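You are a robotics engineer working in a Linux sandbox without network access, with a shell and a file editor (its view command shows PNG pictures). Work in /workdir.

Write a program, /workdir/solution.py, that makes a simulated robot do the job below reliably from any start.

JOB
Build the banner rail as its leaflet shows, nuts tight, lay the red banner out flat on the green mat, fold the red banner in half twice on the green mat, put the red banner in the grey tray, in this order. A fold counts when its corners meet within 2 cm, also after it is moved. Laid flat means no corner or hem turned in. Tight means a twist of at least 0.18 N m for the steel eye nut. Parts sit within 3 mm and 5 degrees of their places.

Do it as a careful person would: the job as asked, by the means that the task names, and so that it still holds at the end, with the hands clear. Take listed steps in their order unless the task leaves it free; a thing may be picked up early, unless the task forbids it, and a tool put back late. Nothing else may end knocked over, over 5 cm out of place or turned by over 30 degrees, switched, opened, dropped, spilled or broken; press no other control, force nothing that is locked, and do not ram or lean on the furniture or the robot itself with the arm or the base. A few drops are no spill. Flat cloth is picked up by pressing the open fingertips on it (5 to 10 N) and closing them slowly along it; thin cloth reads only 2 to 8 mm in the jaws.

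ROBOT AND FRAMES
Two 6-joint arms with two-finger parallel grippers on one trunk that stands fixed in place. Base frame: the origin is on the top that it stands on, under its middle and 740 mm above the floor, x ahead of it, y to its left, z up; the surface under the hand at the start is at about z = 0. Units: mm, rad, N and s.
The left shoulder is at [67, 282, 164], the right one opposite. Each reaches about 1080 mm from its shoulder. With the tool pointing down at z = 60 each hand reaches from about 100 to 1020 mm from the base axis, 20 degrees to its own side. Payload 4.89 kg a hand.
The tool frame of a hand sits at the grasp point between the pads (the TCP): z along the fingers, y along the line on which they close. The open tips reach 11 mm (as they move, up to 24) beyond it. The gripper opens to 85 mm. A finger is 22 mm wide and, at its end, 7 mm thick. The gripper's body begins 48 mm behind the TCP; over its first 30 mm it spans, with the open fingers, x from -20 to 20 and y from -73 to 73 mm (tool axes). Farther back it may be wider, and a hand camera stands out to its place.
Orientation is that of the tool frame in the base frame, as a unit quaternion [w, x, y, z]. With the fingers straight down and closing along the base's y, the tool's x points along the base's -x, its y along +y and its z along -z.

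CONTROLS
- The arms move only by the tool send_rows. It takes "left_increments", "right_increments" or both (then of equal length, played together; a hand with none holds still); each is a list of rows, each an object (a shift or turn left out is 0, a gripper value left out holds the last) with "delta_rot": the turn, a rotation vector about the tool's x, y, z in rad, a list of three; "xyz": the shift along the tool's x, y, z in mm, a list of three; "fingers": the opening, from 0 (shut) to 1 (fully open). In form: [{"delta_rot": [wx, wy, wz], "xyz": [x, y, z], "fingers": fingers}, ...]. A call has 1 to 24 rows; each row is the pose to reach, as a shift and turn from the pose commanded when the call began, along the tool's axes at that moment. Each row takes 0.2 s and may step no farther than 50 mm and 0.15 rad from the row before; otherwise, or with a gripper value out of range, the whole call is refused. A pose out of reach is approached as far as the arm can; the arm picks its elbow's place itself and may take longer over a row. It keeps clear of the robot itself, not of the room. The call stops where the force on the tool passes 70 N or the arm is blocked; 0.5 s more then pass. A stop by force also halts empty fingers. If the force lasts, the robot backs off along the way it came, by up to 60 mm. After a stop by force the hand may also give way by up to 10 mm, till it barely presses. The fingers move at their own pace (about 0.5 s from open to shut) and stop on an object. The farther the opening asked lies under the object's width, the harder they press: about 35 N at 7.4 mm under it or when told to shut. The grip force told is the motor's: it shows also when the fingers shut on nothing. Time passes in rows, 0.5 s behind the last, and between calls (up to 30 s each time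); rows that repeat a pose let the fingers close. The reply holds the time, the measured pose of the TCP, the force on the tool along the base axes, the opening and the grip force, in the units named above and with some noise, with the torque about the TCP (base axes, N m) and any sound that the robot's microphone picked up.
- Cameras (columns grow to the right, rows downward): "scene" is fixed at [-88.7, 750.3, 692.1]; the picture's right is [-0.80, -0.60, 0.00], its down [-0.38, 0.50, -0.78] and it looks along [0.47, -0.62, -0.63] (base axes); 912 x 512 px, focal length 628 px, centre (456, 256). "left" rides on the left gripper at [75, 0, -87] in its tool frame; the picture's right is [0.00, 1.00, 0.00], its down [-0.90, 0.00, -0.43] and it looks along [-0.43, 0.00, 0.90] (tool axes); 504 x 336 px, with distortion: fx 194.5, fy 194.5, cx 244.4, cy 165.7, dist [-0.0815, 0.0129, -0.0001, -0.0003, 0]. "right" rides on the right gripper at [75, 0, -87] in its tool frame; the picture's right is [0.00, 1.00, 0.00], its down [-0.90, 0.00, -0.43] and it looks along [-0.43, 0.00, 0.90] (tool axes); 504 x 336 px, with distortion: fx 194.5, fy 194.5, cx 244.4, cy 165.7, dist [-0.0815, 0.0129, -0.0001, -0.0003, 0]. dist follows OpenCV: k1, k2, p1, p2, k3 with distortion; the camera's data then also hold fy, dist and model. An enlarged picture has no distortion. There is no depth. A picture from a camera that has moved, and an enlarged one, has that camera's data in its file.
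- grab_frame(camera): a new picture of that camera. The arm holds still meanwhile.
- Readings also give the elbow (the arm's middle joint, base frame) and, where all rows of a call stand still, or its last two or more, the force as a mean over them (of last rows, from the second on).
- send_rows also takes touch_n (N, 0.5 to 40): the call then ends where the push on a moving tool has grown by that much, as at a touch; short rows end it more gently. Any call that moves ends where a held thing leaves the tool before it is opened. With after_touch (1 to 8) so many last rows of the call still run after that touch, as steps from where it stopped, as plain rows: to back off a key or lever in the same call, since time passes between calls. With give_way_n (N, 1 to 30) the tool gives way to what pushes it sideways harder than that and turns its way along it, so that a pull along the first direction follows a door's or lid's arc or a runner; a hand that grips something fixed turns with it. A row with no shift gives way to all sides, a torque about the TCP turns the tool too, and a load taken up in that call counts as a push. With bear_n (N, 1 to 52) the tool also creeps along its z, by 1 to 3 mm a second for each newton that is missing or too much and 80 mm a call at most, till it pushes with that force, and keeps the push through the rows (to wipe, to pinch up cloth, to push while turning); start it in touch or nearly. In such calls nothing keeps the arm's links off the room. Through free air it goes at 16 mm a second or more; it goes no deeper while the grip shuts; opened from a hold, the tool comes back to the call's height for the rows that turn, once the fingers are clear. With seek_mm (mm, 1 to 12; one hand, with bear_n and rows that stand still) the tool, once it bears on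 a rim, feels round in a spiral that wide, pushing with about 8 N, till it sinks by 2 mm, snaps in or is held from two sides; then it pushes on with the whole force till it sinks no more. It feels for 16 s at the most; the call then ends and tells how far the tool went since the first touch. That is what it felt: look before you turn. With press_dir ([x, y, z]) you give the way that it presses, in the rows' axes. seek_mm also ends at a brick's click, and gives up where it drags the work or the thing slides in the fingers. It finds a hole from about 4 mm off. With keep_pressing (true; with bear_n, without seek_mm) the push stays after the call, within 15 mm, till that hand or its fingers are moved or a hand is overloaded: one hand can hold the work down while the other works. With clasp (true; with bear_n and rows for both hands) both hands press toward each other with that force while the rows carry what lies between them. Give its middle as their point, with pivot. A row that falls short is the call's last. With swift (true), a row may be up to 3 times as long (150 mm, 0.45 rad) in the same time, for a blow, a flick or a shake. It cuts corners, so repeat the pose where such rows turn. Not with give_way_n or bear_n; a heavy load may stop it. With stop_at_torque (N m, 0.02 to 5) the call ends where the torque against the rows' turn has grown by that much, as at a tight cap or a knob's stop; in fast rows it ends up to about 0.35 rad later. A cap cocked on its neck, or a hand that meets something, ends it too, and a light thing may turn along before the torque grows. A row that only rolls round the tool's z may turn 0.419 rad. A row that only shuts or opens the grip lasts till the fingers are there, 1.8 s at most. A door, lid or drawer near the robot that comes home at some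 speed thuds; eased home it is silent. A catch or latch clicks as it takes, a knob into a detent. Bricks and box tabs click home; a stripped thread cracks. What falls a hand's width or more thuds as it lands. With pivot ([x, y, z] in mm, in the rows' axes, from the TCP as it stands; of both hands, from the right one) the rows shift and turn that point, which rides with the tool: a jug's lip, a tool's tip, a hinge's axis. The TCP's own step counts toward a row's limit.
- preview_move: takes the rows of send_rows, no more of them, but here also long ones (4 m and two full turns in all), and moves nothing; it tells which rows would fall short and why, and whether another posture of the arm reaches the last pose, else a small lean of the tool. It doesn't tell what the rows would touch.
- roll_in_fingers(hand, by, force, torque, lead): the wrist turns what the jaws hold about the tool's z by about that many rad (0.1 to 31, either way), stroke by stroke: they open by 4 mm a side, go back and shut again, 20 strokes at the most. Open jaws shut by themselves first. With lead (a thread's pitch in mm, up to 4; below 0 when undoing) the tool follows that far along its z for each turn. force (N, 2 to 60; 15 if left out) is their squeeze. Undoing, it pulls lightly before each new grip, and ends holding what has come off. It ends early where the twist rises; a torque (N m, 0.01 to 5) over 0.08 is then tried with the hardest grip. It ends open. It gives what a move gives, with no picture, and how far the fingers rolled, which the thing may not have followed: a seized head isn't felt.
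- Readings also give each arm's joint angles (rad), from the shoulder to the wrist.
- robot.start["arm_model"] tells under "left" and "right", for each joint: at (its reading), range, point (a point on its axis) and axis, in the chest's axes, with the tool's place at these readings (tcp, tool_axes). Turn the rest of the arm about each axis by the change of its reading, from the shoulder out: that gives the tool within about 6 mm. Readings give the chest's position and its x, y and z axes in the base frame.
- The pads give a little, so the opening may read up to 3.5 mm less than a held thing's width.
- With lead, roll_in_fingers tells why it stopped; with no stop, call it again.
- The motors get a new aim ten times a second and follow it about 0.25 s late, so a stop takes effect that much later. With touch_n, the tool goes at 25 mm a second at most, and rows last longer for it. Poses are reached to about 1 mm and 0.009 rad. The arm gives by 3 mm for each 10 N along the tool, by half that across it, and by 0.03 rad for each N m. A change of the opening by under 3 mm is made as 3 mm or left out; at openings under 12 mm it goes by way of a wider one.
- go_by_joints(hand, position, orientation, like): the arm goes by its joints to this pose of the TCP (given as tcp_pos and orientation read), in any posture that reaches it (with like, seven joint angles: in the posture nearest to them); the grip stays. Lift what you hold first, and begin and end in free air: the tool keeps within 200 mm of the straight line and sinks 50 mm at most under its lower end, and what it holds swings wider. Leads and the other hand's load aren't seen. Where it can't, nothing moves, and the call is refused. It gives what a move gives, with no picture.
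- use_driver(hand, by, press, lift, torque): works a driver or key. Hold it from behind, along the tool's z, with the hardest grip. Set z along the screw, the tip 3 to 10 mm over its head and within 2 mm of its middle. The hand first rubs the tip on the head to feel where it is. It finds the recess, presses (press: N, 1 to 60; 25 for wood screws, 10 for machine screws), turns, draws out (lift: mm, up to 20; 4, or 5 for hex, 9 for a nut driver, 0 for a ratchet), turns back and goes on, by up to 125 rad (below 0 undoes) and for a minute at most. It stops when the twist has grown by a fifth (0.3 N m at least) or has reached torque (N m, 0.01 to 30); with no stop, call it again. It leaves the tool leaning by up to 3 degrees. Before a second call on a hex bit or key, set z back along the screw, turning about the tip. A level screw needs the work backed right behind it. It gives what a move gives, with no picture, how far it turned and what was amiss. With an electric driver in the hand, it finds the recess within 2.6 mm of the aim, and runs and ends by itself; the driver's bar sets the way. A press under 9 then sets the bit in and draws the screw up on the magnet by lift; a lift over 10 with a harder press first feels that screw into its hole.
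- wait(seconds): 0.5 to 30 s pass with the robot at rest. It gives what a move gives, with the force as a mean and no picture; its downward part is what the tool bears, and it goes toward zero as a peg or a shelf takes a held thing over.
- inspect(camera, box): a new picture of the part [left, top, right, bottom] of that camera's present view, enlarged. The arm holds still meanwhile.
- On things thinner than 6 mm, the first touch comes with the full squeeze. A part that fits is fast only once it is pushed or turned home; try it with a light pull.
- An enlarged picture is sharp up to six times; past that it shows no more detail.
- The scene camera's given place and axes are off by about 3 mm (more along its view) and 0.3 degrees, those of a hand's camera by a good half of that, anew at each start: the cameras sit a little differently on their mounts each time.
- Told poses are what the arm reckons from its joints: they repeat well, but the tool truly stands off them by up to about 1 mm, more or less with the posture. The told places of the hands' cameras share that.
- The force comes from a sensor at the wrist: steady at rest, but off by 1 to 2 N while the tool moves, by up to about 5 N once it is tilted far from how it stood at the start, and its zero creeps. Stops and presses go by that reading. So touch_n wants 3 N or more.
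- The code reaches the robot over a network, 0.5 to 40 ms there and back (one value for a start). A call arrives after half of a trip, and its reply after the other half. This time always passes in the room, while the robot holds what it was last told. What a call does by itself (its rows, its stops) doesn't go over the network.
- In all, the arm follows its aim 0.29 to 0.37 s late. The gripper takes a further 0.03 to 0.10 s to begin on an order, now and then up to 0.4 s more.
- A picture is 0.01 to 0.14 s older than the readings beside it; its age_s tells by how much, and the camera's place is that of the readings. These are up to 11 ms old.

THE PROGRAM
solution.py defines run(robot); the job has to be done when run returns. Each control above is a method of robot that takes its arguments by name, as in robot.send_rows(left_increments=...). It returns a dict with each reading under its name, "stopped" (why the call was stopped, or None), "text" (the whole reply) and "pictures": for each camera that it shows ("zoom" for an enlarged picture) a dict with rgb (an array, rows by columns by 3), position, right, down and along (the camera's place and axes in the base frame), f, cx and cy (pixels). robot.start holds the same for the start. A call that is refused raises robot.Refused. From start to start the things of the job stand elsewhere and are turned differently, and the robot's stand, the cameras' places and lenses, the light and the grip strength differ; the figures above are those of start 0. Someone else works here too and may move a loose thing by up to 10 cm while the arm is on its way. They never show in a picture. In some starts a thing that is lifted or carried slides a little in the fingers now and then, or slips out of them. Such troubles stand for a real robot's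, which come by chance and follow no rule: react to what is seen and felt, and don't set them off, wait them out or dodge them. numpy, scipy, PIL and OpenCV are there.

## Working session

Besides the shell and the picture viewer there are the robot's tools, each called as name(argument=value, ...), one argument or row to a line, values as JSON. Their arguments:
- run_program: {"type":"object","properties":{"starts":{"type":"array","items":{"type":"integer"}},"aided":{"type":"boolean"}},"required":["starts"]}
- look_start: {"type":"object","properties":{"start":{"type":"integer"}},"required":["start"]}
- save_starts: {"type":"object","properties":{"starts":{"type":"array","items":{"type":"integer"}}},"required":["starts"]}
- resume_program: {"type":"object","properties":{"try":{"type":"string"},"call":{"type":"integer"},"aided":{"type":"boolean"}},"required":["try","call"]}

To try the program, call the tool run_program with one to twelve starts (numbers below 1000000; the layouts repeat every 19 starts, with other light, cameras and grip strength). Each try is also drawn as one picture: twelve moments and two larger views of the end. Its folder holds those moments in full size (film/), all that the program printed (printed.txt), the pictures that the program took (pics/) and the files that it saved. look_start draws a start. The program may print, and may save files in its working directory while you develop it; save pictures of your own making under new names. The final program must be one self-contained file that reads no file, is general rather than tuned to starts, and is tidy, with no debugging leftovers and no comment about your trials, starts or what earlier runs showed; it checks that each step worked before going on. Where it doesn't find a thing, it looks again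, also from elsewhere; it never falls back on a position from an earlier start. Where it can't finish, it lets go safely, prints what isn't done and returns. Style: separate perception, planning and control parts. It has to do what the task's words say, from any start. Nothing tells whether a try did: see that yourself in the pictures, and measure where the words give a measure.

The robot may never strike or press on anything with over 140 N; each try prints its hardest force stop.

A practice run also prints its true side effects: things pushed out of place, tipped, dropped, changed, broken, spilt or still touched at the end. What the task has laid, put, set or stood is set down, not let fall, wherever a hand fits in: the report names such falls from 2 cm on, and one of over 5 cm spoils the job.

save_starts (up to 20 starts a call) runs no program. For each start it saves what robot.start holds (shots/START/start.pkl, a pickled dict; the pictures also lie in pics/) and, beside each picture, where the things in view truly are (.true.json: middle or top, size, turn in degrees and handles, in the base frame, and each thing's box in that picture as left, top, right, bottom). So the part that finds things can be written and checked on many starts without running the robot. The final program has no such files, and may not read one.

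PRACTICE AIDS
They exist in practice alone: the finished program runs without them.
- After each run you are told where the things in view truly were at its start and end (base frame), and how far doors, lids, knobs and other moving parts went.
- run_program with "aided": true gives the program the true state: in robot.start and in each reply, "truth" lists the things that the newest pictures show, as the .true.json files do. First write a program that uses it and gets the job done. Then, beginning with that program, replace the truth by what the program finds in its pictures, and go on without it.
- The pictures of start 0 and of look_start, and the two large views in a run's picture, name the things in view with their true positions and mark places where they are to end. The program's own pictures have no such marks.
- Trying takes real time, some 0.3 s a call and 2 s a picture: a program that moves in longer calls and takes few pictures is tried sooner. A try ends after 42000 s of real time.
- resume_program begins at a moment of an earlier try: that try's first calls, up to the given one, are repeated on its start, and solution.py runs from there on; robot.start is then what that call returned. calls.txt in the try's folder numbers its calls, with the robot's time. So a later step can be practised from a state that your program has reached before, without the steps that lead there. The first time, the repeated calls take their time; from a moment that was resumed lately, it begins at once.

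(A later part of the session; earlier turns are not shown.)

```bash
cd /workdir; diff -r /tmp/src_v9 src; cat src/30_banner.py; cat dev/f2.py dev/v4.py dev/hooks.py | head -220
```

```text
diff -r /tmp/src_v9/45_pinches.py src/45_pinches.py
155c155
< FOLD_SPARE = 2.5  # left over in the upper layer, which the second fold draws back
---
> FOLD_SPARE = 5.0  # left over in the upper layer, which the second fold draws back
184c184
<     EAR_RISE, BULGE, OVERLAP = 3.0, 15.0, 4.5
---
>     EAR_RISE, BULGE, OVERLAP = 3.0, 15.0, 6.0

# ======================================================================================
# Perception: the banner
# ======================================================================================

BANNER_SIZE, BANNER_TOP = vec(434, 275), 4.5
OUTLINE_STEP = 2.0
EAR_GAP, RAISED_GAP = 8.5, 10.0
BORDER_INSET, PRINT_WARMTH = 17.0, 0.6
# Stretches of the outline (from, to, allowed miss) in which a straight edge is sought beside a tip.
EDGE_FITS = ((8, 80, 2.6), (26, 90, 2.2), (8, 80, 4.0), (8, 54, 2.2), (6, 34, 2.0))
BLUNT_FITS = ((26, 90, 2.6), (44, 108, 2.6))

# An edge that leaves a tip: its direction, its normal into the cloth, how far it runs straight,
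# and whether the border printed on the banner's front runs beside it.
Leg = namedtuple("Leg", "along normal length bordered")
# A place where the outline juts out. If it has two straight legs, xy is where they meet and gap how far
# the cloth stays from there. The first leg lies clockwise of the second; front tells which face is up.
Tip = namedtuple("Tip", "xy angle inward legs gap front")


def redness(rgb):
    logs = np.log(rgb.astype(np.float32) + 4)
    return logs[..., 0] - logs[..., 1]


def fit_line(points):
    """A point on the best line, its direction from the first point to the last, and the worst miss."""
    middle = points.mean(0)
    along = np.linalg.svd(points - middle, full_matrices=False)[2][0]
    along = along * np.sign(along @ (points[-1] - points[0]))
    return middle, along, float(np.abs((points - middle) @ across(along)).max())


def meet(a, u, b, v):
    return a + u * ((b - a) @ across(v)) / (u @ across(v))


class Cloth:
    """The banner seen from above: its mask in a plan and its outline, counterclockwise."""

    def __init__(self, plan, mask):
        self.plan, self.mask, self.redness = plan, mask, redness(plan.rgb)
        green = plan.seen & (plan.colours()[0] < -0.4)
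        self.front_redness = (np.median(self.redness[green]) if green.sum() > 100 else -0.4) + 1.41
        self.area, self.centre = mask.sum() * plan.pitch ** 2, plan.xy[mask].mean(0)
        self.cut_off = bool((morph(mask, cv2.MORPH_DILATE, 2) & ~np.pad(plan.seen[1:-1, 1:-1], 1)).any())
        self.depths = (ndimage.distance_transform_edt(mask) - ndimage.distance_transform_edt(~mask)) * plan.pitch
        ring = max(cv2.findContours(mask.astype(np.uint8), cv2.RETR_EXTERNAL, cv2.CHAIN_APPROX_NONE)[0], key=len)
        ring = ndimage.gaussian_filter1d(plan.point(ring[::-1, 0]), 1.0, axis=0, mode="wrap")
        lengths = np.r_[0, np.cumsum(np.linalg.norm(np.diff(ring, axis=0), axis=1))]
        marks = np.arange(0, lengths[-1], OUTLINE_STEP)
        self.outline = np.stack([np.interp(marks, lengths, ring[:, k]) for k in (0, 1)], 1)

    def depth(self, points):
        """How far the points lie within the outline; below 0 outside."""
        return self.sample(self.depths, np.atleast_2d(points))

    def stretch(self, index, start, end):
        """The outline from start to end millimetres on from a point of it."""
        steps = np.arange(start, end + np.sign(end - start), np.sign(end - start) * OUTLINE_STEP) / OUTLINE_STEP
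        return self.outline[(index + steps.astype(int)) % len(self.outline)]

    def sample(self, image, points):
        return ndimage.map_coordinates(image, np.moveaxis(self.plan.pixel(points), -1, 0)[::-1], order=1, mode="nearest")

    def straight_run(self, index, way, fits):
        """A point on the straight edge that leaves a point of the outline, its direction and its length."""
        for start, end, slack in fits:
            point, along, miss = fit_line(self.stretch(index, way * start, way * end))
            if miss < slack:
                return point, along, end
        return point, along, 0

    def leg(self, xy, along, normal, length):
        steps = np.arange(26, np.clip(length, 34, 64), 3.0)[:, None, None]
        insets = (BORDER_INSET + np.arange(-5, 6, 1.0))[None, :, None]
        paleness = -self.sample(self.redness, xy + along * steps + normal * insets)
        beside = -self.sample(self.redness, xy + along * steps[:, 0] + normal * 7)
        return Leg(along, normal, length, bool(np.mean(paleness.max(1) - beside > 0.3) > 0.7))

    def tip_at(self, index):
        xy, gap = self.outline[index], 0.0
        close, beyond = ([self.straight_run(index, way, fits) for way in (1, -1)] for fits in (EDGE_FITS, BLUNT_FITS))
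        for runs, skew, farthest in ((close, 0.3, 32), ((close[0], beyond[1]), 0.25, 45), ((beyond[0], close[1]), 0.25, 45),
                                     (close, 0.6, 32)):
            (a, u, length_u), (b, v, length_v) = runs
            angle = (heading(v) - heading(u)) % (2 * math.pi)
            if min(length_u, length_v) > 0 and abs(angle - math.pi / 2) < skew and norm(meet(a, u, b, v) - xy) < farthest:
                xy = meet(a, u, b, v)
                gap = self.distance_to(xy)
                break
        near = self.mask & (np.linalg.norm(self.plan.xy - xy, axis=-1) < 60 + gap)
        legs = (self.leg(xy, u, across(u), length_u), self.leg(xy, v, -across(v), length_v))
        front = np.percentile(self.redness[near & (self.depths > 1)], 65) > self.front_redness
        return Tip(xy, angle, unit(self.plan.xy[near].mean(0) - xy), legs, gap, bool(front))

    def tip_near(self, corner):
        return self.tip_at(np.linalg.norm(self.outline - corner - 20 * unit(corner - self.centre), axis=1).argmin())

    def tips(self):
        back, ahead = (np.roll(self.outline, shift, 0) - self.outline for shift in (13, -13))
        angles = (np.arctan2(back[:, 1], back[:, 0]) - np.arctan2(ahead[:, 1], ahead[:, 0])) % (2 * math.pi)
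        sharpest = (angles == ndimage.minimum_filter1d(angles, 33, mode="wrap")) & (angles < 2.6)
        tips = []
        for tip in sorted(map(self.tip_at, np.flatnonzero(sharpest)), key=cornerness, reverse=True):
            if all(norm(tip.xy - better.xy) > 15 for better in tips):
                tips.append(tip)
        return tips

    def distance_to(self, xy):
        return float(np.linalg.norm(self.outline - xy, axis=1).min())

    def handedness(self, tip):
        """1 if a long hem seems to leave a tip as its second leg, -1 if as its first, else 0."""
        steps = np.arange(50, 470, 10.0)
        first, second = (10 * np.cumprod(self.depth(tip.xy + 12 * leg.normal + steps[:, None] * leg.along) > -0.06 * steps).sum()
                         for leg in tip.legs)
        return int(np.sign(second - first)) if max(first, second) > 280 else 0


def cornerness(tip):
    """How surely a tip is one of the banner's own corners, lying open: above 2 it can be trusted."""
    shorter, longer = sorted(leg.length for leg in tip.legs)
    borders = sum(leg.bordered for leg in tip.legs)
    score = 1.0 + min(shorter, 60) / 40 - (longer < 54) - tip.gap / 25 - max(0.0, abs(tip.angle - math.pi / 2) - 0.12) / 0.2
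    return max(score, -1.0) + ((-2.0, -1.0, 2.0)[borders] if tip.front or borders else 0.0)


def find_cloth(view, ground, centre, half, pitch=1.5, z=BANNER_TOP):
    """The banner within half of centre, or None. On the ground (mat or tray) its pale print is told from what is bare."""
    plan = Plan(view, centre, half, z, pitch)
    red = plan.seen & (plan.colours()[0] > 0.3)
    warm, near = warmth(cv2.GaussianBlur(plan.rgb, (0, 0), 0.7)), morph(red, cv2.MORPH_DILATE, 30 / pitch)
    within = plan.seen & (ground.outside(plan.xy) < -4)
    bare = warm[within & ~morph(red, cv2.MORPH_DILATE, 8 / pitch)]
    pale = within & near & (warm > (np.percentile(bare, 30) + PRINT_WARMTH) / 2) if bare.size else red
    mask = morph(red, cv2.MORPH_CLOSE, 4 / pitch) | pale
    mask = largest(ndimage.binary_fill_holes(morph(mask, cv2.MORPH_OPEN, 1)))
    return Cloth(plan, mask) if mask.sum() * pitch ** 2 > 600 else None


class Sheet:
    """Four straight edges fitted to a cloth: corners far left, near left, near right and far right.

    Side k ends at corner k. A corner's gap is the cloth missing there, a side's dent how much it wavers.
    """

    def __init__(self, cloth, mat):
        box = box_round(cloth.plan, cloth.mask)
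        frame = Box(box.xy, mat.angle + wrap(box.angle - mat.angle, math.pi / 2), (0, 0))
        local, self.cloth, self.dents, lines = frame.local(cloth.outline), cloth, [], []
        half = np.ptp(local, axis=0) / 2
        for axis, sign in ((1, -1), (0, 1), (1, 1), (0, -1)):
            along, out = local[:, 1 - axis], sign * local[:, axis]
            edge = (out > 0.3 * half[axis]) & (np.abs(along) < max(half[1 - axis] - 32, 0.5 * half[1 - axis]))
            points = cloth.outline[edge if edge.sum() > 5 else out > 0].astype(np.float32)
            dx, dy, x, y = cv2.fitLine(points, cv2.DIST_HUBER, 2.0, 0.01, 0.01).ravel()
            lines.append((vec(x, y), vec(dx, dy)))
            self.dents.append(float(np.ptp((points - (x, y)) @ vec(-dy, dx))))
        self.corners = np.array([meet(*lines[k], *lines[(k + 1) % 4]) for k in range(4)])
        self.tips = [cloth.tip_near(corner) for corner in self.corners]
        self.gaps = [min(cloth.distance_to(corner), tip.gap or math.inf) for corner, tip in zip(self.corners, self.tips)]
        self.front = bool(np.percentile(cloth.redness[cloth.mask], 65) > cloth.front_redness)
        self.sides = np.linalg.norm(np.roll(self.corners, 1, 0) - self.corners, axis=1)
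        self.skew = abs(norm(self.corners[0] - self.corners[2]) - norm(self.corners[1] - self.corners[3]))

    def matches(self, size, slack, gap, dent):
        """Whether it is a rectangle of this size (far side first), within these limits."""
        return (np.abs(self.sides - np.tile(size, 2)).max() < slack and self.skew < 2 * slack
                and max(self.gaps) < gap and max(self.dents) < dent)

    def lies_on(self, box, margin=4.0):
        return box.outside(self.corners).max() < margin

    def is_open(self):
        return self.matches(BANNER_SIZE, 42, 48, 38)

    def is_flat(self):
        return self.matches(BANNER_SIZE, 9, EAR_GAP, 9.5)

    def has_even_hems(self):
        """Whether the right side is as long, as straight and as sharp at its corners as a single short hem."""
        return abs(self.sides[3] - BANNER_SIZE[1]) < 13 and max(self.gaps[2:]) < 12 and self.dents[3] < 14

    def is_quartered(self):
        return self.matches(BANNER_SIZE / 2 + (2, 0), 22, 16, 36)

    def is_neat_packet(self):
        """Whether it is quartered, with straight hems and a sharp corner where they meet; its folds may bulge."""
        return self.matches(BANNER_SIZE / 2 + (2, 0), 36, 16, 16) and self.dents[0] < 7.5 and self.gaps[0] < 9.5


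# ======================================================================================
# Perception: the tray
# ======================================================================================

TRAY_SIZE, TRAY_RIM, TRAY_FLOOR = vec(322, 222), 36.0, 4.0


def beside(mat):
    """Where the search for the tray begins."""
    return Box(mat.point(-430), mat.angle - math.pi / 2, TRAY_SIZE)


def find_tray(view, guess, half):
    """The tray within half of a guessed one, or None; what the picture leaves open stays as guessed."""
    plan = Plan(view, guess.xy, half + 220, TRAY_RIM, 4.0)
    hues, grey, light = plan.colours()
    plain = np.abs(hues) < 0.25
    known = view.shows(view.project(np.dstack([plan.xy, np.full(hues.shape, TRAY_RIM)])), past_fingers=True)
    darkest = max(-0.15, np.percentile(np.where(plain & known, light, -1.0)[known], 90) - 0.75) if known.any() else 0.0
    tray = plain & (grey > np.where(light > 0.4, 0.35, 0.6)) & (light > darkest)
    ground = (hues < -0.4) | (plain & (grey < 0.35) & (light > -0.6))
    evidence = (known * (1.0 * tray - ground)).astype(np.float32)
    cut = np.ceil(np.ones(2) * half / plan.pitch).astype(int)
    best = (-math.inf,)
    for turned in np.arange(-0.7, 0.71, 0.035):
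        box = Box(guess.xy, guess.angle + turned, TRAY_SIZE)
        edges = [at_height(box.point(*(TRAY_SIZE / 2 - inset) * (i, j)), z)
                 for i in (-1, 1) for j in (-1, 1) for inset, z in ((0, TRAY_RIM), (6, 0.0))]
        pattern = cv2.fillConvexPoly(np.zeros(hues.shape, np.float32), cv2.convexHull(plan.cast(edges)), 1)
        scores = cv2.matchTemplate(evidence, pattern[cut[1]:-cut[1], cut[0]:-cut[0]], cv2.TM_CCORR)
        shifts = (np.stack(np.meshgrid(*map(np.arange, scores.shape[::-1])), -1) - cut) * plan.pitch
        scores = scores - 1.5 * np.linalg.norm(shifts, axis=-1) - 150 * abs(turned)
        best = max(best, (scores.max(), turned, *((peak(scores) - cut) * plan.pitch)))
    found = Box(guess.xy + best[2:], guess.angle + best[1], TRAY_SIZE)
    within = evidence[found.outside(plan.xy) < 0]
    return found if (within > 0).sum() > 0.2 * within.size and (within < 0).sum() < 0.06 * within.size else None

def print(*a, file=None):
    if file is None: log('   PRINT', *a)
    else: file.write(' '.join(map(str, a)) + '\n')
def banner():
    for t in TRUTH.get('now', []):
        if t['name']=='red banner': return t
def corners(): return np.array(banner()['own_corners'],float)
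def spread():
    t=banner()
    if not t: return -1
    c=corners(); return max(norm(a-b) for a in c for b in c)
def pairs():
    t=banner()
    if not t: return -1
    c=corners(); d=lambda i,j:norm(c[i]-c[j])
    return min(max(d(0,1),d(2,3)),max(d(0,3),d(1,2)))
def logc(tag):
    t=banner()
    if t: log('   C',tag,*[f1(c).replace('.0','') for c in t['own_corners']],'open',t['lies_open'],'top',t['top_z'])
def after(owner,name,fn):
    f0=getattr(owner,name)
    def _w(*a,**k):
        r=f0(*a,**k); fn(a,r); return r
    setattr(owner,name,_w)
def before(owner,name,fn):
    f0=getattr(owner,name)
    def _w(*a,**k):
        fn(a); return f0(*a,**k)
    setattr(owner,name,_w)
def showp(p): return '[%s %s in%.0f yaw%.2f]'%(p.hand[0],f1(p.spot),math.degrees(heading(p.inward)),p.yaw)
def _survey(a,r):
    logc('survey'); t=banner(); tag=''
    if t: tag='/S%.0f'%spread() if spread()<80 else '/P%.0f'%pairs() if pairs()<70 else '/o%.2f'%t['lies_open'] if isinstance(t['lies_open'],float) else ''
    log('   = STEP survey area %.2f%s'%(r.area/BANNER_SIZE.prod(),tag))
after(Fingers,'survey',_survey)
after(Sheet,'__init__',lambda a,r:log('   = sheet sides',f1(a[0].sides),'gaps',f1(a[0].gaps),'dents',f1(a[0].dents),'skew %.0f'%a[0].skew,*map(f1,a[0].corners)))
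before(Fingers,'pinch',lambda a:log('   = pinch',*map(showp,a[1])))
after(Fingers,'pinch',lambda a,r:logc('pinched %s'%r))
before(Fingers,'unpinch',lambda a:logc('laid'))
before(Fingers,'draw_off',lambda a:logc('laid'))
before(Fingers,'back_off',lambda a:logc('laid'))
after(Folder,'find_flap',lambda a,r:log('   = flap',f1(r.origin),'half %.1f'%r.half,f1(r.places['left']),'P%.0f'%pairs()))
before(Fingers,'slide',lambda a:log('   = slide',*['%s%s+%s'%(s.hand[0],f1(s.spot),f1(s.shift)) for s in a[1]]))
after(Spreader,'smooth',lambda a,r:r and log('   = '+a[0].tried[-1][:3].upper()))
after(Spreader,'tauten',lambda a,r:logc('taut %.0f'%r))
after(Spreader,'take_first_corner',lambda a,r:log('   = COR'))
after(Spreader,'take_opposite_corner',lambda a,r:log('   = OPP' if r else '   = NOOPP'))
after(Spreader,'take_next_corner',lambda a,r:log('   = NXT%.0f'%math.degrees(a[1].slant) if r else '   = NONXT'))
after(Spreader,'by_hem',lambda a,r:r and log('   = HEM%+d'%a[0].held_side))
after(Spreader,'look_from_left',lambda a,r:(logc('look'),r and log('   = tips',*['%s k%.1f d%.0f'%(f1(t.xy),cornerness(t),norm(at_height(t.xy,4)-a[0].fingers.tips('right'))) for t in r.tips()])))
before(Folder,'first_fold',lambda a:log('   = FLAT'))
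before(Folder,'second_fold',lambda a:log('   = FOLD2'))
before(Stower,'stow',lambda a:log('   = STOW'))
after(Stower,'survey',lambda a,r:(logc('tray'),log('   = END/S%.0f'%spread())))
VERB=[0]
_c1=Arms.call
def _call2(self,control,**k):
    r=_c1(self,control,**k)
    if VERB[0] and control=='send_rows': logc('v')
    return r
_call2.__name__='_call'
Arms.call=_call2
for o,n in ((Folder,'first_fold'),(Folder,'second_fold'),(Stower,'stow')):
    before(o,n,lambda a:VERB.__setitem__(0,1))
before(Fingers,'look_over',lambda a:VERB.__setitem__(0,0)); after(Stower,'find_tray',lambda a,r:VERB.__setitem__(0,1))
def shot(arms,tag,cams=('scene','left','right')):
    for cam in cams:
        r=arms.robot.grab_frame(camera=cam); cv2.imwrite('x_%03d_%s_%s.png'%(CALLN[0],tag,cam),np.asarray(r['pictures'][cam]['rgb'])[...,::-1])
def variants(robot): pass
def go(robot):
    arms=Arms(robot); eyes=Eyes(arms); scene=Scene(); variants(robot)
    arms.travel({'left':(vec(400,400,330),tool(0)),'right':OVERVIEW},330)
    view=eyes.whole('right'); scene.mat=mat=find_mat([view]); scene.leaflet=arms.leaflet=find_leaflet(view,mat)
    scene.tray=find_tray(view,beside(mat),vec(260,200)); log('mat',show(mat),'tray',show(scene.tray))
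    scene.rail=Box(on_mat(mat,0,335),0,RAIL_SIZE)
    BannerJob(arms,eyes,scene).do(); log('DONE')
LIMIT[0]=215
run=guarded(go)
after(Folder,'find_near_corner',lambda a,r:log('   = near',f1(r),'drift',f1(r-a[1].near_corner())))
after(Stower,'clamp',lambda a,r:(log('   = WID%.1f'%a[0].arms.width('right')),shot(a[0].arms,'clamped',('right',))))
after(Stower,'raise_fold',lambda a,r:shot(a[0].arms,'arch',('right',)))
before(Packet,'clamping',lambda a:shot(TRUTH['arms'],'under',('right',)))
before(Stower,'stow',lambda a:TRUTH.__setitem__('arms',a[0].arms))
after(BannerJob,'is_stowed',lambda a,r:log('   = STOWED%d'%r))
before(Fingers,'find_raised_corner',lambda a:TRUTH.__setitem__('ears',[]))
after(Cloth,'tip_near',lambda a,r:TRUTH.get('ears',[]).append(r.gap))
after(Fingers,'find_raised_corner',lambda a,r:(log('   = raised',r,f1(TRUTH['ears'])),r is not None and log('   = EAR')))

import pickle, time, sys, traceback
REAL_RUN = run
T0 = time.time(); PICN = [0]; TRUTH = {}
def log(*a):
    with open('log.txt', 'a') as f: print(*a, file=f)
def _who(skip=()):
    f = sys._getframe(2); names = []
    while f and len(names) < 2:
        n = f.f_code.co_name
        if n not in ('call', 'roll', 'play', 'follow', 'move', 'shift', 'travel', 'enlarge', 'spot', 'area', 'whole', 'reach', '<lambda>', '<listcomp>', '<genexpr>', '<dictcomp>', '_call', '_call2', '_w') : names.append(n)
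        f = f.f_back
    return '<'.join(names)
def f1(v): return '(' + ','.join('%.1f' % x for x in v) + ')'
LIMIT = [520]
_call0 = Arms.call; CALLN = [0]
def _call(self, control, **k):
    CALLN[0] += 1
    if self.state['time_s'] > LIMIT[0]: raise SystemError('dev time limit')
    try: r = _call0(self, control, **k)
    except Exception as e:
        log(CALLN[0], 'REFUSED', _who(), control, str(e)[:200]); raise
    tr = r.get('truth') or []
    tr = tr['things'] if isinstance(tr, dict) else tr
    TRUTH['now'] = tr
    if control in ('grab_frame', 'inspect'):
        pic = dict(r['pictures']['zoom' if control == 'inspect' else k['camera']]); PICN[0] += 1
        pic['png'] = cv2.imencode('.png', np.asarray(pic.pop('rgb')))[1]
        name = '%03d_%s' % (PICN[0], _who().split('<')[0])
        pickle.dump({'pic': pic, 'truth': tr, 'hand': k['camera'], 'mount': TRUTH.get('mount', {}).get(k['camera']), 'state': {a: b for a, b in self.state.items() if a not in ('pictures', 'truth', 'text', 'arm_model')}}, open(name + '.pkl', 'wb'))
        log(CALLN[0], '  pic', name)
    elif control == 'preview_move':
        if not r['text'].startswith('every'): log(CALLN[0], '  no', _who(), r['text'][:110].replace('\n', ' '))
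    else:
        hs = [h for h in HANDS if h + '_increments' in k or k.get('hand') == h] or HANDS
        opt = ' '.join('%s=%.2g' % (a, b) for a, b in k.items() if isinstance(b, (int, float)) and a != 'swift')
        for key in r:
            if 'sound' in key and r[key]: log('   SOUND', r[key])
        s = (r['stopped'] or ''); s = s.split('): ')[-1][:45] if s else ''
        log(CALLN[0], r['time_s'], _who(), opt, *['%s%s F%s T%.2f j%.2f w%.1f' % (h[0], f1(r[h + '_tcp_pos']), f1(r.get(h + '_mean force', r[h + '_ft_force'])), r[h + '_ft_torque'][2], r[h + '_joint angles'][-1], r[h + '_width']) for h in hs], ('STOP ' + s) if s else '')
    return r
Arms.call = _call
_eyes0 = Eyes.__init__
def _eyes(self, arms):
    _eyes0(self, arms); TRUTH['mount'] = self.mount
Eyes.__init__ = _eyes
def show(x):
    if isinstance(x, Sighting): return '[%s %s %.0f s%.2f]' % (x.kind, f1(x.xy), math.degrees(x.angle), x.score)
    if isinstance(x, Box): return '[box %s %.1f %s]' % (f1(x.xy), math.degrees(x.angle), f1(x.size))
    if isinstance(x, Grasp): return '[grasp %s %s o%.0f yaw%.2f lean%.2f>%.2f]' % (x.part.kind, x.hand, x.hold.offset, x.yaw, x.lean, x.towards)
    if isinstance(x, np.ndarray): return f1(x.ravel()[:12])
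    if isinstance(x, (list, tuple)): return '(' + ' '.join(show(y) for y in x) + ')'
    if isinstance(x, float): return '%.2f' % x
    return str(x)[:150]
def trace(owner, *names):
    for name in names:
        def make(fn, name):
            def _w(*a, **k):
                r = fn(*a, **k); log('   =', name, show(r)); return r
            return _w
        if owner is None: globals()[name] = make(globals()[name], name)
        else: setattr(owner, name, make(getattr(owner, name), name))
def truths(*keys):
    log('   truth', *['%s%s/%s/%s' % (t['name'].split()[-1], f1(t.get('centre', t.get('top'))), t.get('yaw'), t.get('tilt')) for t in TRUTH.get('now', []) if any(k in t['name'] for k in keys)])
def guarded(go):
    def run(robot):
        try: go(robot)
        except Exception: log(traceback.format_exc())
        log('real', time.time() - T0)
    return run

def print(*a, file=None):
    if file is None: log('   PRINT', *a)
    else: file.write(' '.join(map(str, a)) + '\n')
```

```bash
cd /workdir; cat src/50_arms.py src/80_run.py; cat dev/sp.py dev/sq.py
```

```text
# ======================================================================================
# Control: the two arms
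# ======================================================================================

class Arms:
    """Moves the hands to poses in the base frame and keeps the newest readings."""

    ROWS = 24
    GIVE = 0.4  # mm for each newton along the tool

    def __init__(self, robot):
        self.robot = robot
        self.state = robot.start
        self.leaflet = None
        self.aim = {hand: (self.position(hand), self.axes(hand)) for hand in HANDS}

    def call(self, control, **arguments):
        try:
            reply = getattr(self.robot, control)(**arguments)
        except self.robot.Refused as refusal:
            raise Mishap(f"the robot refused {control}: {refusal}") from refusal
        if "left_tcp_pos" in reply:
            self.state = reply
        return reply

    def position(self, hand):
        return np.array(self.state[hand + "_tcp_pos"], float)

    def axes(self, hand):
        w, x, y, z = self.state[hand + "_orientation"]
        return Rotation.from_quat([x, y, z, w]).as_matrix()

    def width(self, hand):
        return float(self.state[hand + "_width"])

    def force(self, hand):
        return np.array(self.state.get(hand + "_mean force", self.state[hand + "_ft_force"]), float)

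    def twist(self, hand):
        return float(self.state[hand + "_ft_torque"][2])

    def joints(self, hand):
        return np.array(self.state[hand + "_joint angles"], float)

    def rows(self, hand, poses):
        """The rows for poses (position, axes, opening or None), counted from the commanded pose."""
        p0, r0 = self.aim[hand]
        return [{"xyz": (r0.T @ (p - p0)).tolist(), "delta_rot": rotvec_of(r0.T @ r).tolist(),
                 **({} if opening is None else {"fingers": float(np.clip(opening / 85.0, 0, 1))})}
                for p, r, opening in poses]

    def note_aim(self, hand, asked, stopped, pressing):
        """Keeps track of the commanded pose, which stops and presses move away from the pose asked."""
        (p, r), force = (self.position(hand), self.axes(hand)), self.force(hand)
        if stopped or norm(p - asked[0]) > 2.5 + self.GIVE * norm(force) + 100 * pressing:
            asked = (p, r)
        if pressing:
            self.aim[hand] = (asked[0] + r[:, 2] * ((p - self.GIVE * force - asked[0]) @ r[:, 2]), asked[1])
        else:
            trust = 0.25 * (norm(force) < 2.5)
            self.aim[hand] = (asked[0] + trust * (p - asked[0]), asked[1] @ turn(trust * rotvec_of(asked[1].T @ r)))

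    def play(self, tracks, **options):
        """Runs equally long lists of (position, axes, opening or None), one pose a row."""
        for first in range(0, len(next(iter(tracks.values()))), self.ROWS):
            parts = {hand: poses[first:first + self.ROWS] for hand, poses in tracks.items()}
            reply = self.call("send_rows", **{hand + "_increments": self.rows(hand, poses)
                                              for hand, poses in parts.items()}, **options)
            for hand, poses in parts.items():
                self.note_aim(hand, poses[-1], reply["stopped"], "bear_n" in options)
            if reply["stopped"] or any(norm(self.aim[hand][0] - poses[-1][0]) > 2 for hand, poses in parts.items()):
                break
        return reply

    def follow(self, stages, step=48.0, swing=0.145, **options):
        """Passes through stages, each {hand: (position, axes, opening)}; None keeps a value."""
        hands = [hand for hand in HANDS if any(hand in stage for stage in stages)]
        now = dict(self.aim)
        tracks = {hand: [] for hand in hands}
        for stage in stages:
            legs = {}
            for hand in hands:
                p0, r0 = now[hand]
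                p, r, opening = (tuple(stage.get(hand, ())) + (None,) * 3)[:3]
                now[hand] = (p0 if p is None else np.asarray(p, float), r0 if r is None else r)
                legs[hand] = (p0, r0, now[hand][0] - p0, rotvec_of(r0.T @ now[hand][1]), opening)
            pace = stage.get("step", step)
            count = max([stage.get("rows", 1)] + [
                math.ceil(max(norm(leg[2]) / pace, norm(leg[3]) / swing) - 1e-6) for leg in legs.values()])
            for hand, (p0, r0, shift, rotation, opening) in legs.items():
                tracks[hand] += [(p0 + shift * k / count, r0 @ turn(rotation * k / count), opening)
                                 for k in range(1, count + 1)]
        if max([step] + [stage.get("step", 0) for stage in stages]) > 50 or swing > 0.15:
            options["swift"] = True
        return self.play(tracks, **options)

    def move(self, hand, position=None, axes=None, opening=None, **options):
        return self.follow([{hand: (position, axes, opening)}], **options)

    def shift(self, hand, offset, opening=None, **options):
        return self.move(hand, self.aim[hand][0] + offset, None, opening, **options)

    def roll(self, hand, angle, pace, **options):
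        """Turns a hand about its own axis, by pace a row."""
        (p, r), count = self.aim[hand], max(2, math.ceil(abs(angle) / pace))
        return self.play({hand: [(p, r @ turn(UP * angle * k / count), None) for k in range(1, count + 1)]}, **options)

    def route(self, hand, goal, clearance):
        return plan_route(hand, self.aim[hand], goal, clearance, self.leaflet)

    def travel(self, goals, clearance=140.0, step=90.0, swing=0.3, opening=None):
        """Takes hands to {hand: (position, axes)} in arcs, no lower than clearance on the way."""
        routes = {hand: self.route(hand, goal, clearance) for hand, goal in goals.items()}
        costs = {hand: np.cumsum([0.0] + [
            max(norm(b[0] - a[0]) / step, norm(rotvec_of(a[1].T @ b[1])) / swing, 1e-4)
            for a, b in zip(route, route[1:])]) for hand, route in routes.items()}
        count = math.ceil(max(cost[-1] for cost in costs.values()) + 0.8)
        shares = np.cumsum([0.6] + [1.0] * (count - 2) + [0.6])[:count]
        tracks = {}
        for hand, route in routes.items():
            marks = np.interp(shares / shares[-1] * costs[hand][-1], costs[hand], np.arange(len(route)))
            tracks[hand] = []
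            for mark in marks:
                k = min(int(mark), len(route) - 2)
                (p0, r0), (p1, r1), part = route[k], route[k + 1], mark - k
                tracks[hand].append((p0 + (p1 - p0) * part, r0 @ turn(rotvec_of(r0.T @ r1) * part), opening))
        stopped = self.play(tracks, **({"swift": True} if step > 48 or swing > 0.145 else {}))["stopped"]
        if stopped:
            raise Mishap(f"a move was cut short: {stopped}")
        if 6 < max(norm(self.position(hand) - goal[0]) for hand, goal in goals.items()) < 40:
            self.follow([goals])
        for hand, goal in goals.items():
            self.expect_at(hand, goal[0])

    def expect_at(self, hand, position, tolerance=10.0):
        if norm(self.position(hand) - position) > tolerance:
            raise Mishap(f"the {hand} hand did not get where it was sent")

    def can_follow(self, hand, poses):
        rows = self.rows(hand, [(p, r, None) for p, r in poses])
        return self.call("preview_move", **{hand + "_increments": rows})["text"].startswith("every row")


# ======================================================================================
# The job
# ======================================================================================

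def let_go_safely(bench, banner):
    """Sets down whatever is held and lifts the hands clear."""
    try:
        if bench.held:
            bench.recover()
        elif bench.scene.mat:
            banner.fingers.recover()
    except (Mishap, Failed) as trouble:
        print("the hands are not clear:", trouble)


def run(robot):
    arms, scene = Arms(robot), Scene()
    eyes = Eyes(arms)
    bench, banner = Bench(arms, eyes, scene), BannerJob(arms, eyes, scene)
    undone = "the rail, and laying out, folding and putting away the banner"
    try:
        bench.overview()
        RailBuilder(arms, eyes, scene, bench).build()
        undone = "the banner is not folded in the tray"
        banner.do()
    except (Mishap, Failed) as trouble:
        let_go_safely(bench, banner)
        print(f"not done: {undone} ({trouble})")
    else:
        print("done: the rail is built and the banner lies folded in the tray")
import re,glob,sys,numpy as np
def C(l): return np.array([[float(x) for x in m.split(',')] for m in re.findall(r'\(([-\d.,]+)\)',l)[:4]])
def order(c):
    return c
def S(c): return max(np.linalg.norm(a-b) for a in c for b in c)
for run in sys.argv[1:]:
  for f in sorted(glob.glob('/workdir/runs/%s_start*/log.txt'%run)):
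    L=open(f).read().split('\n'); flat=None; last=None; mat=None
    for i,l in enumerate(L):
        if 'C survey' in l: last=C(l)
        if l.strip()=='= FLAT': flat=last
        if l.strip()=='= STOW': mat=last
        if 'C tray' in l and flat is not None:
            # own corner index for the sheet's corners 0 far-left,1 near-left,2 near-right,3 far-right
            m=flat[:,:2].mean(0); idx=[int(np.argmax((flat[:,:2]-m)@d)) for d in ((1,1),(-1,1),(-1,-1),(1,-1))]
            t=C(l)[idx]; a=mat[idx]
            sh=[x for x in L[i:i+4] if '= sheet' in x]
            fmt=lambda c:' '.join('%d:(%3.0f,%3.0f,%2.0f)'%(k,*(c[k,:2]-c[:,:2].mean(0)),c[k,2]) for k in (1,2,3,0))
            print(f.split('/')[-2].replace('start',''),'z0 %2.0f'%flat[:,2].max(),'mat S%2.0f'%S(a),fmt(a),'| tray S%2.0f'%S(t),fmt(t))
import re,glob,sys,numpy as np
def C(l): return np.array([[float(x) for x in m.split(',')] for m in re.findall(r'\(([-\d.,]+)\)',l)[:4]])
for name in sys.argv[1:]:
    run,s=name.split('_'); L=open('/workdir/runs/%s_start%s/log.txt'%(run,s)).read().split('\n')
    k=max(i for i,l in enumerate(L) if l.strip()=='= FLAT'); flat=C([l for l in L[:k] if 'C survey' in l][-1])
    m=flat[:,:2].mean(0); idx=[int(np.argmax((flat[:,:2]-m)@d)) for d in ((1,1),(-1,1),(-1,-1),(1,-1))]
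    print('==',name); who=''; prev=None
    for l in L[k:]:
        if re.match(r'\d+ [\d.]+ ',l): who=l.split()[2][:24]
        if re.match(r'   C (v|survey|tray|laid)',l):
            c=C(l)[idx]
            if prev is None or np.abs(c-prev).max()>1.5: print('%-25s'%who,'c0',c[0].astype(int),'3-0',(c[3]-c[0]).astype(int),'2-1',(c[2]-c[1]).astype(int),'0-1',(c[0]-c[1]).astype(int))
            prev=c
```

```bash
cd /workdir; cp /tmp/src_v9/45_pinches.py src/45_pinches.py; cat src/*.py > solution.py; python -c "import ast;ast.parse(open('solution.py').read())"; wc solution.py; head -30 solution.py
```

```text
  2665  16015 134644 solution.py
import math
from collections import namedtuple

import cv2
import numpy as np
from scipy import ndimage, optimize
from scipy.spatial.transform import Rotation

# ======================================================================================
# Geometry
# ======================================================================================

UP = np.array([0.0, 0.0, 1.0])
TOOL_DOWN = np.diag([-1.0, 1.0, -1.0])
HANDS = ("left", "right")


class Failed(Exception):
    """A step of the job cannot be completed."""


class Mishap(Exception):
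    """An attempt went wrong; another one may succeed."""


def vec(*values):
    return np.array(values, float)


def unit(v):
```

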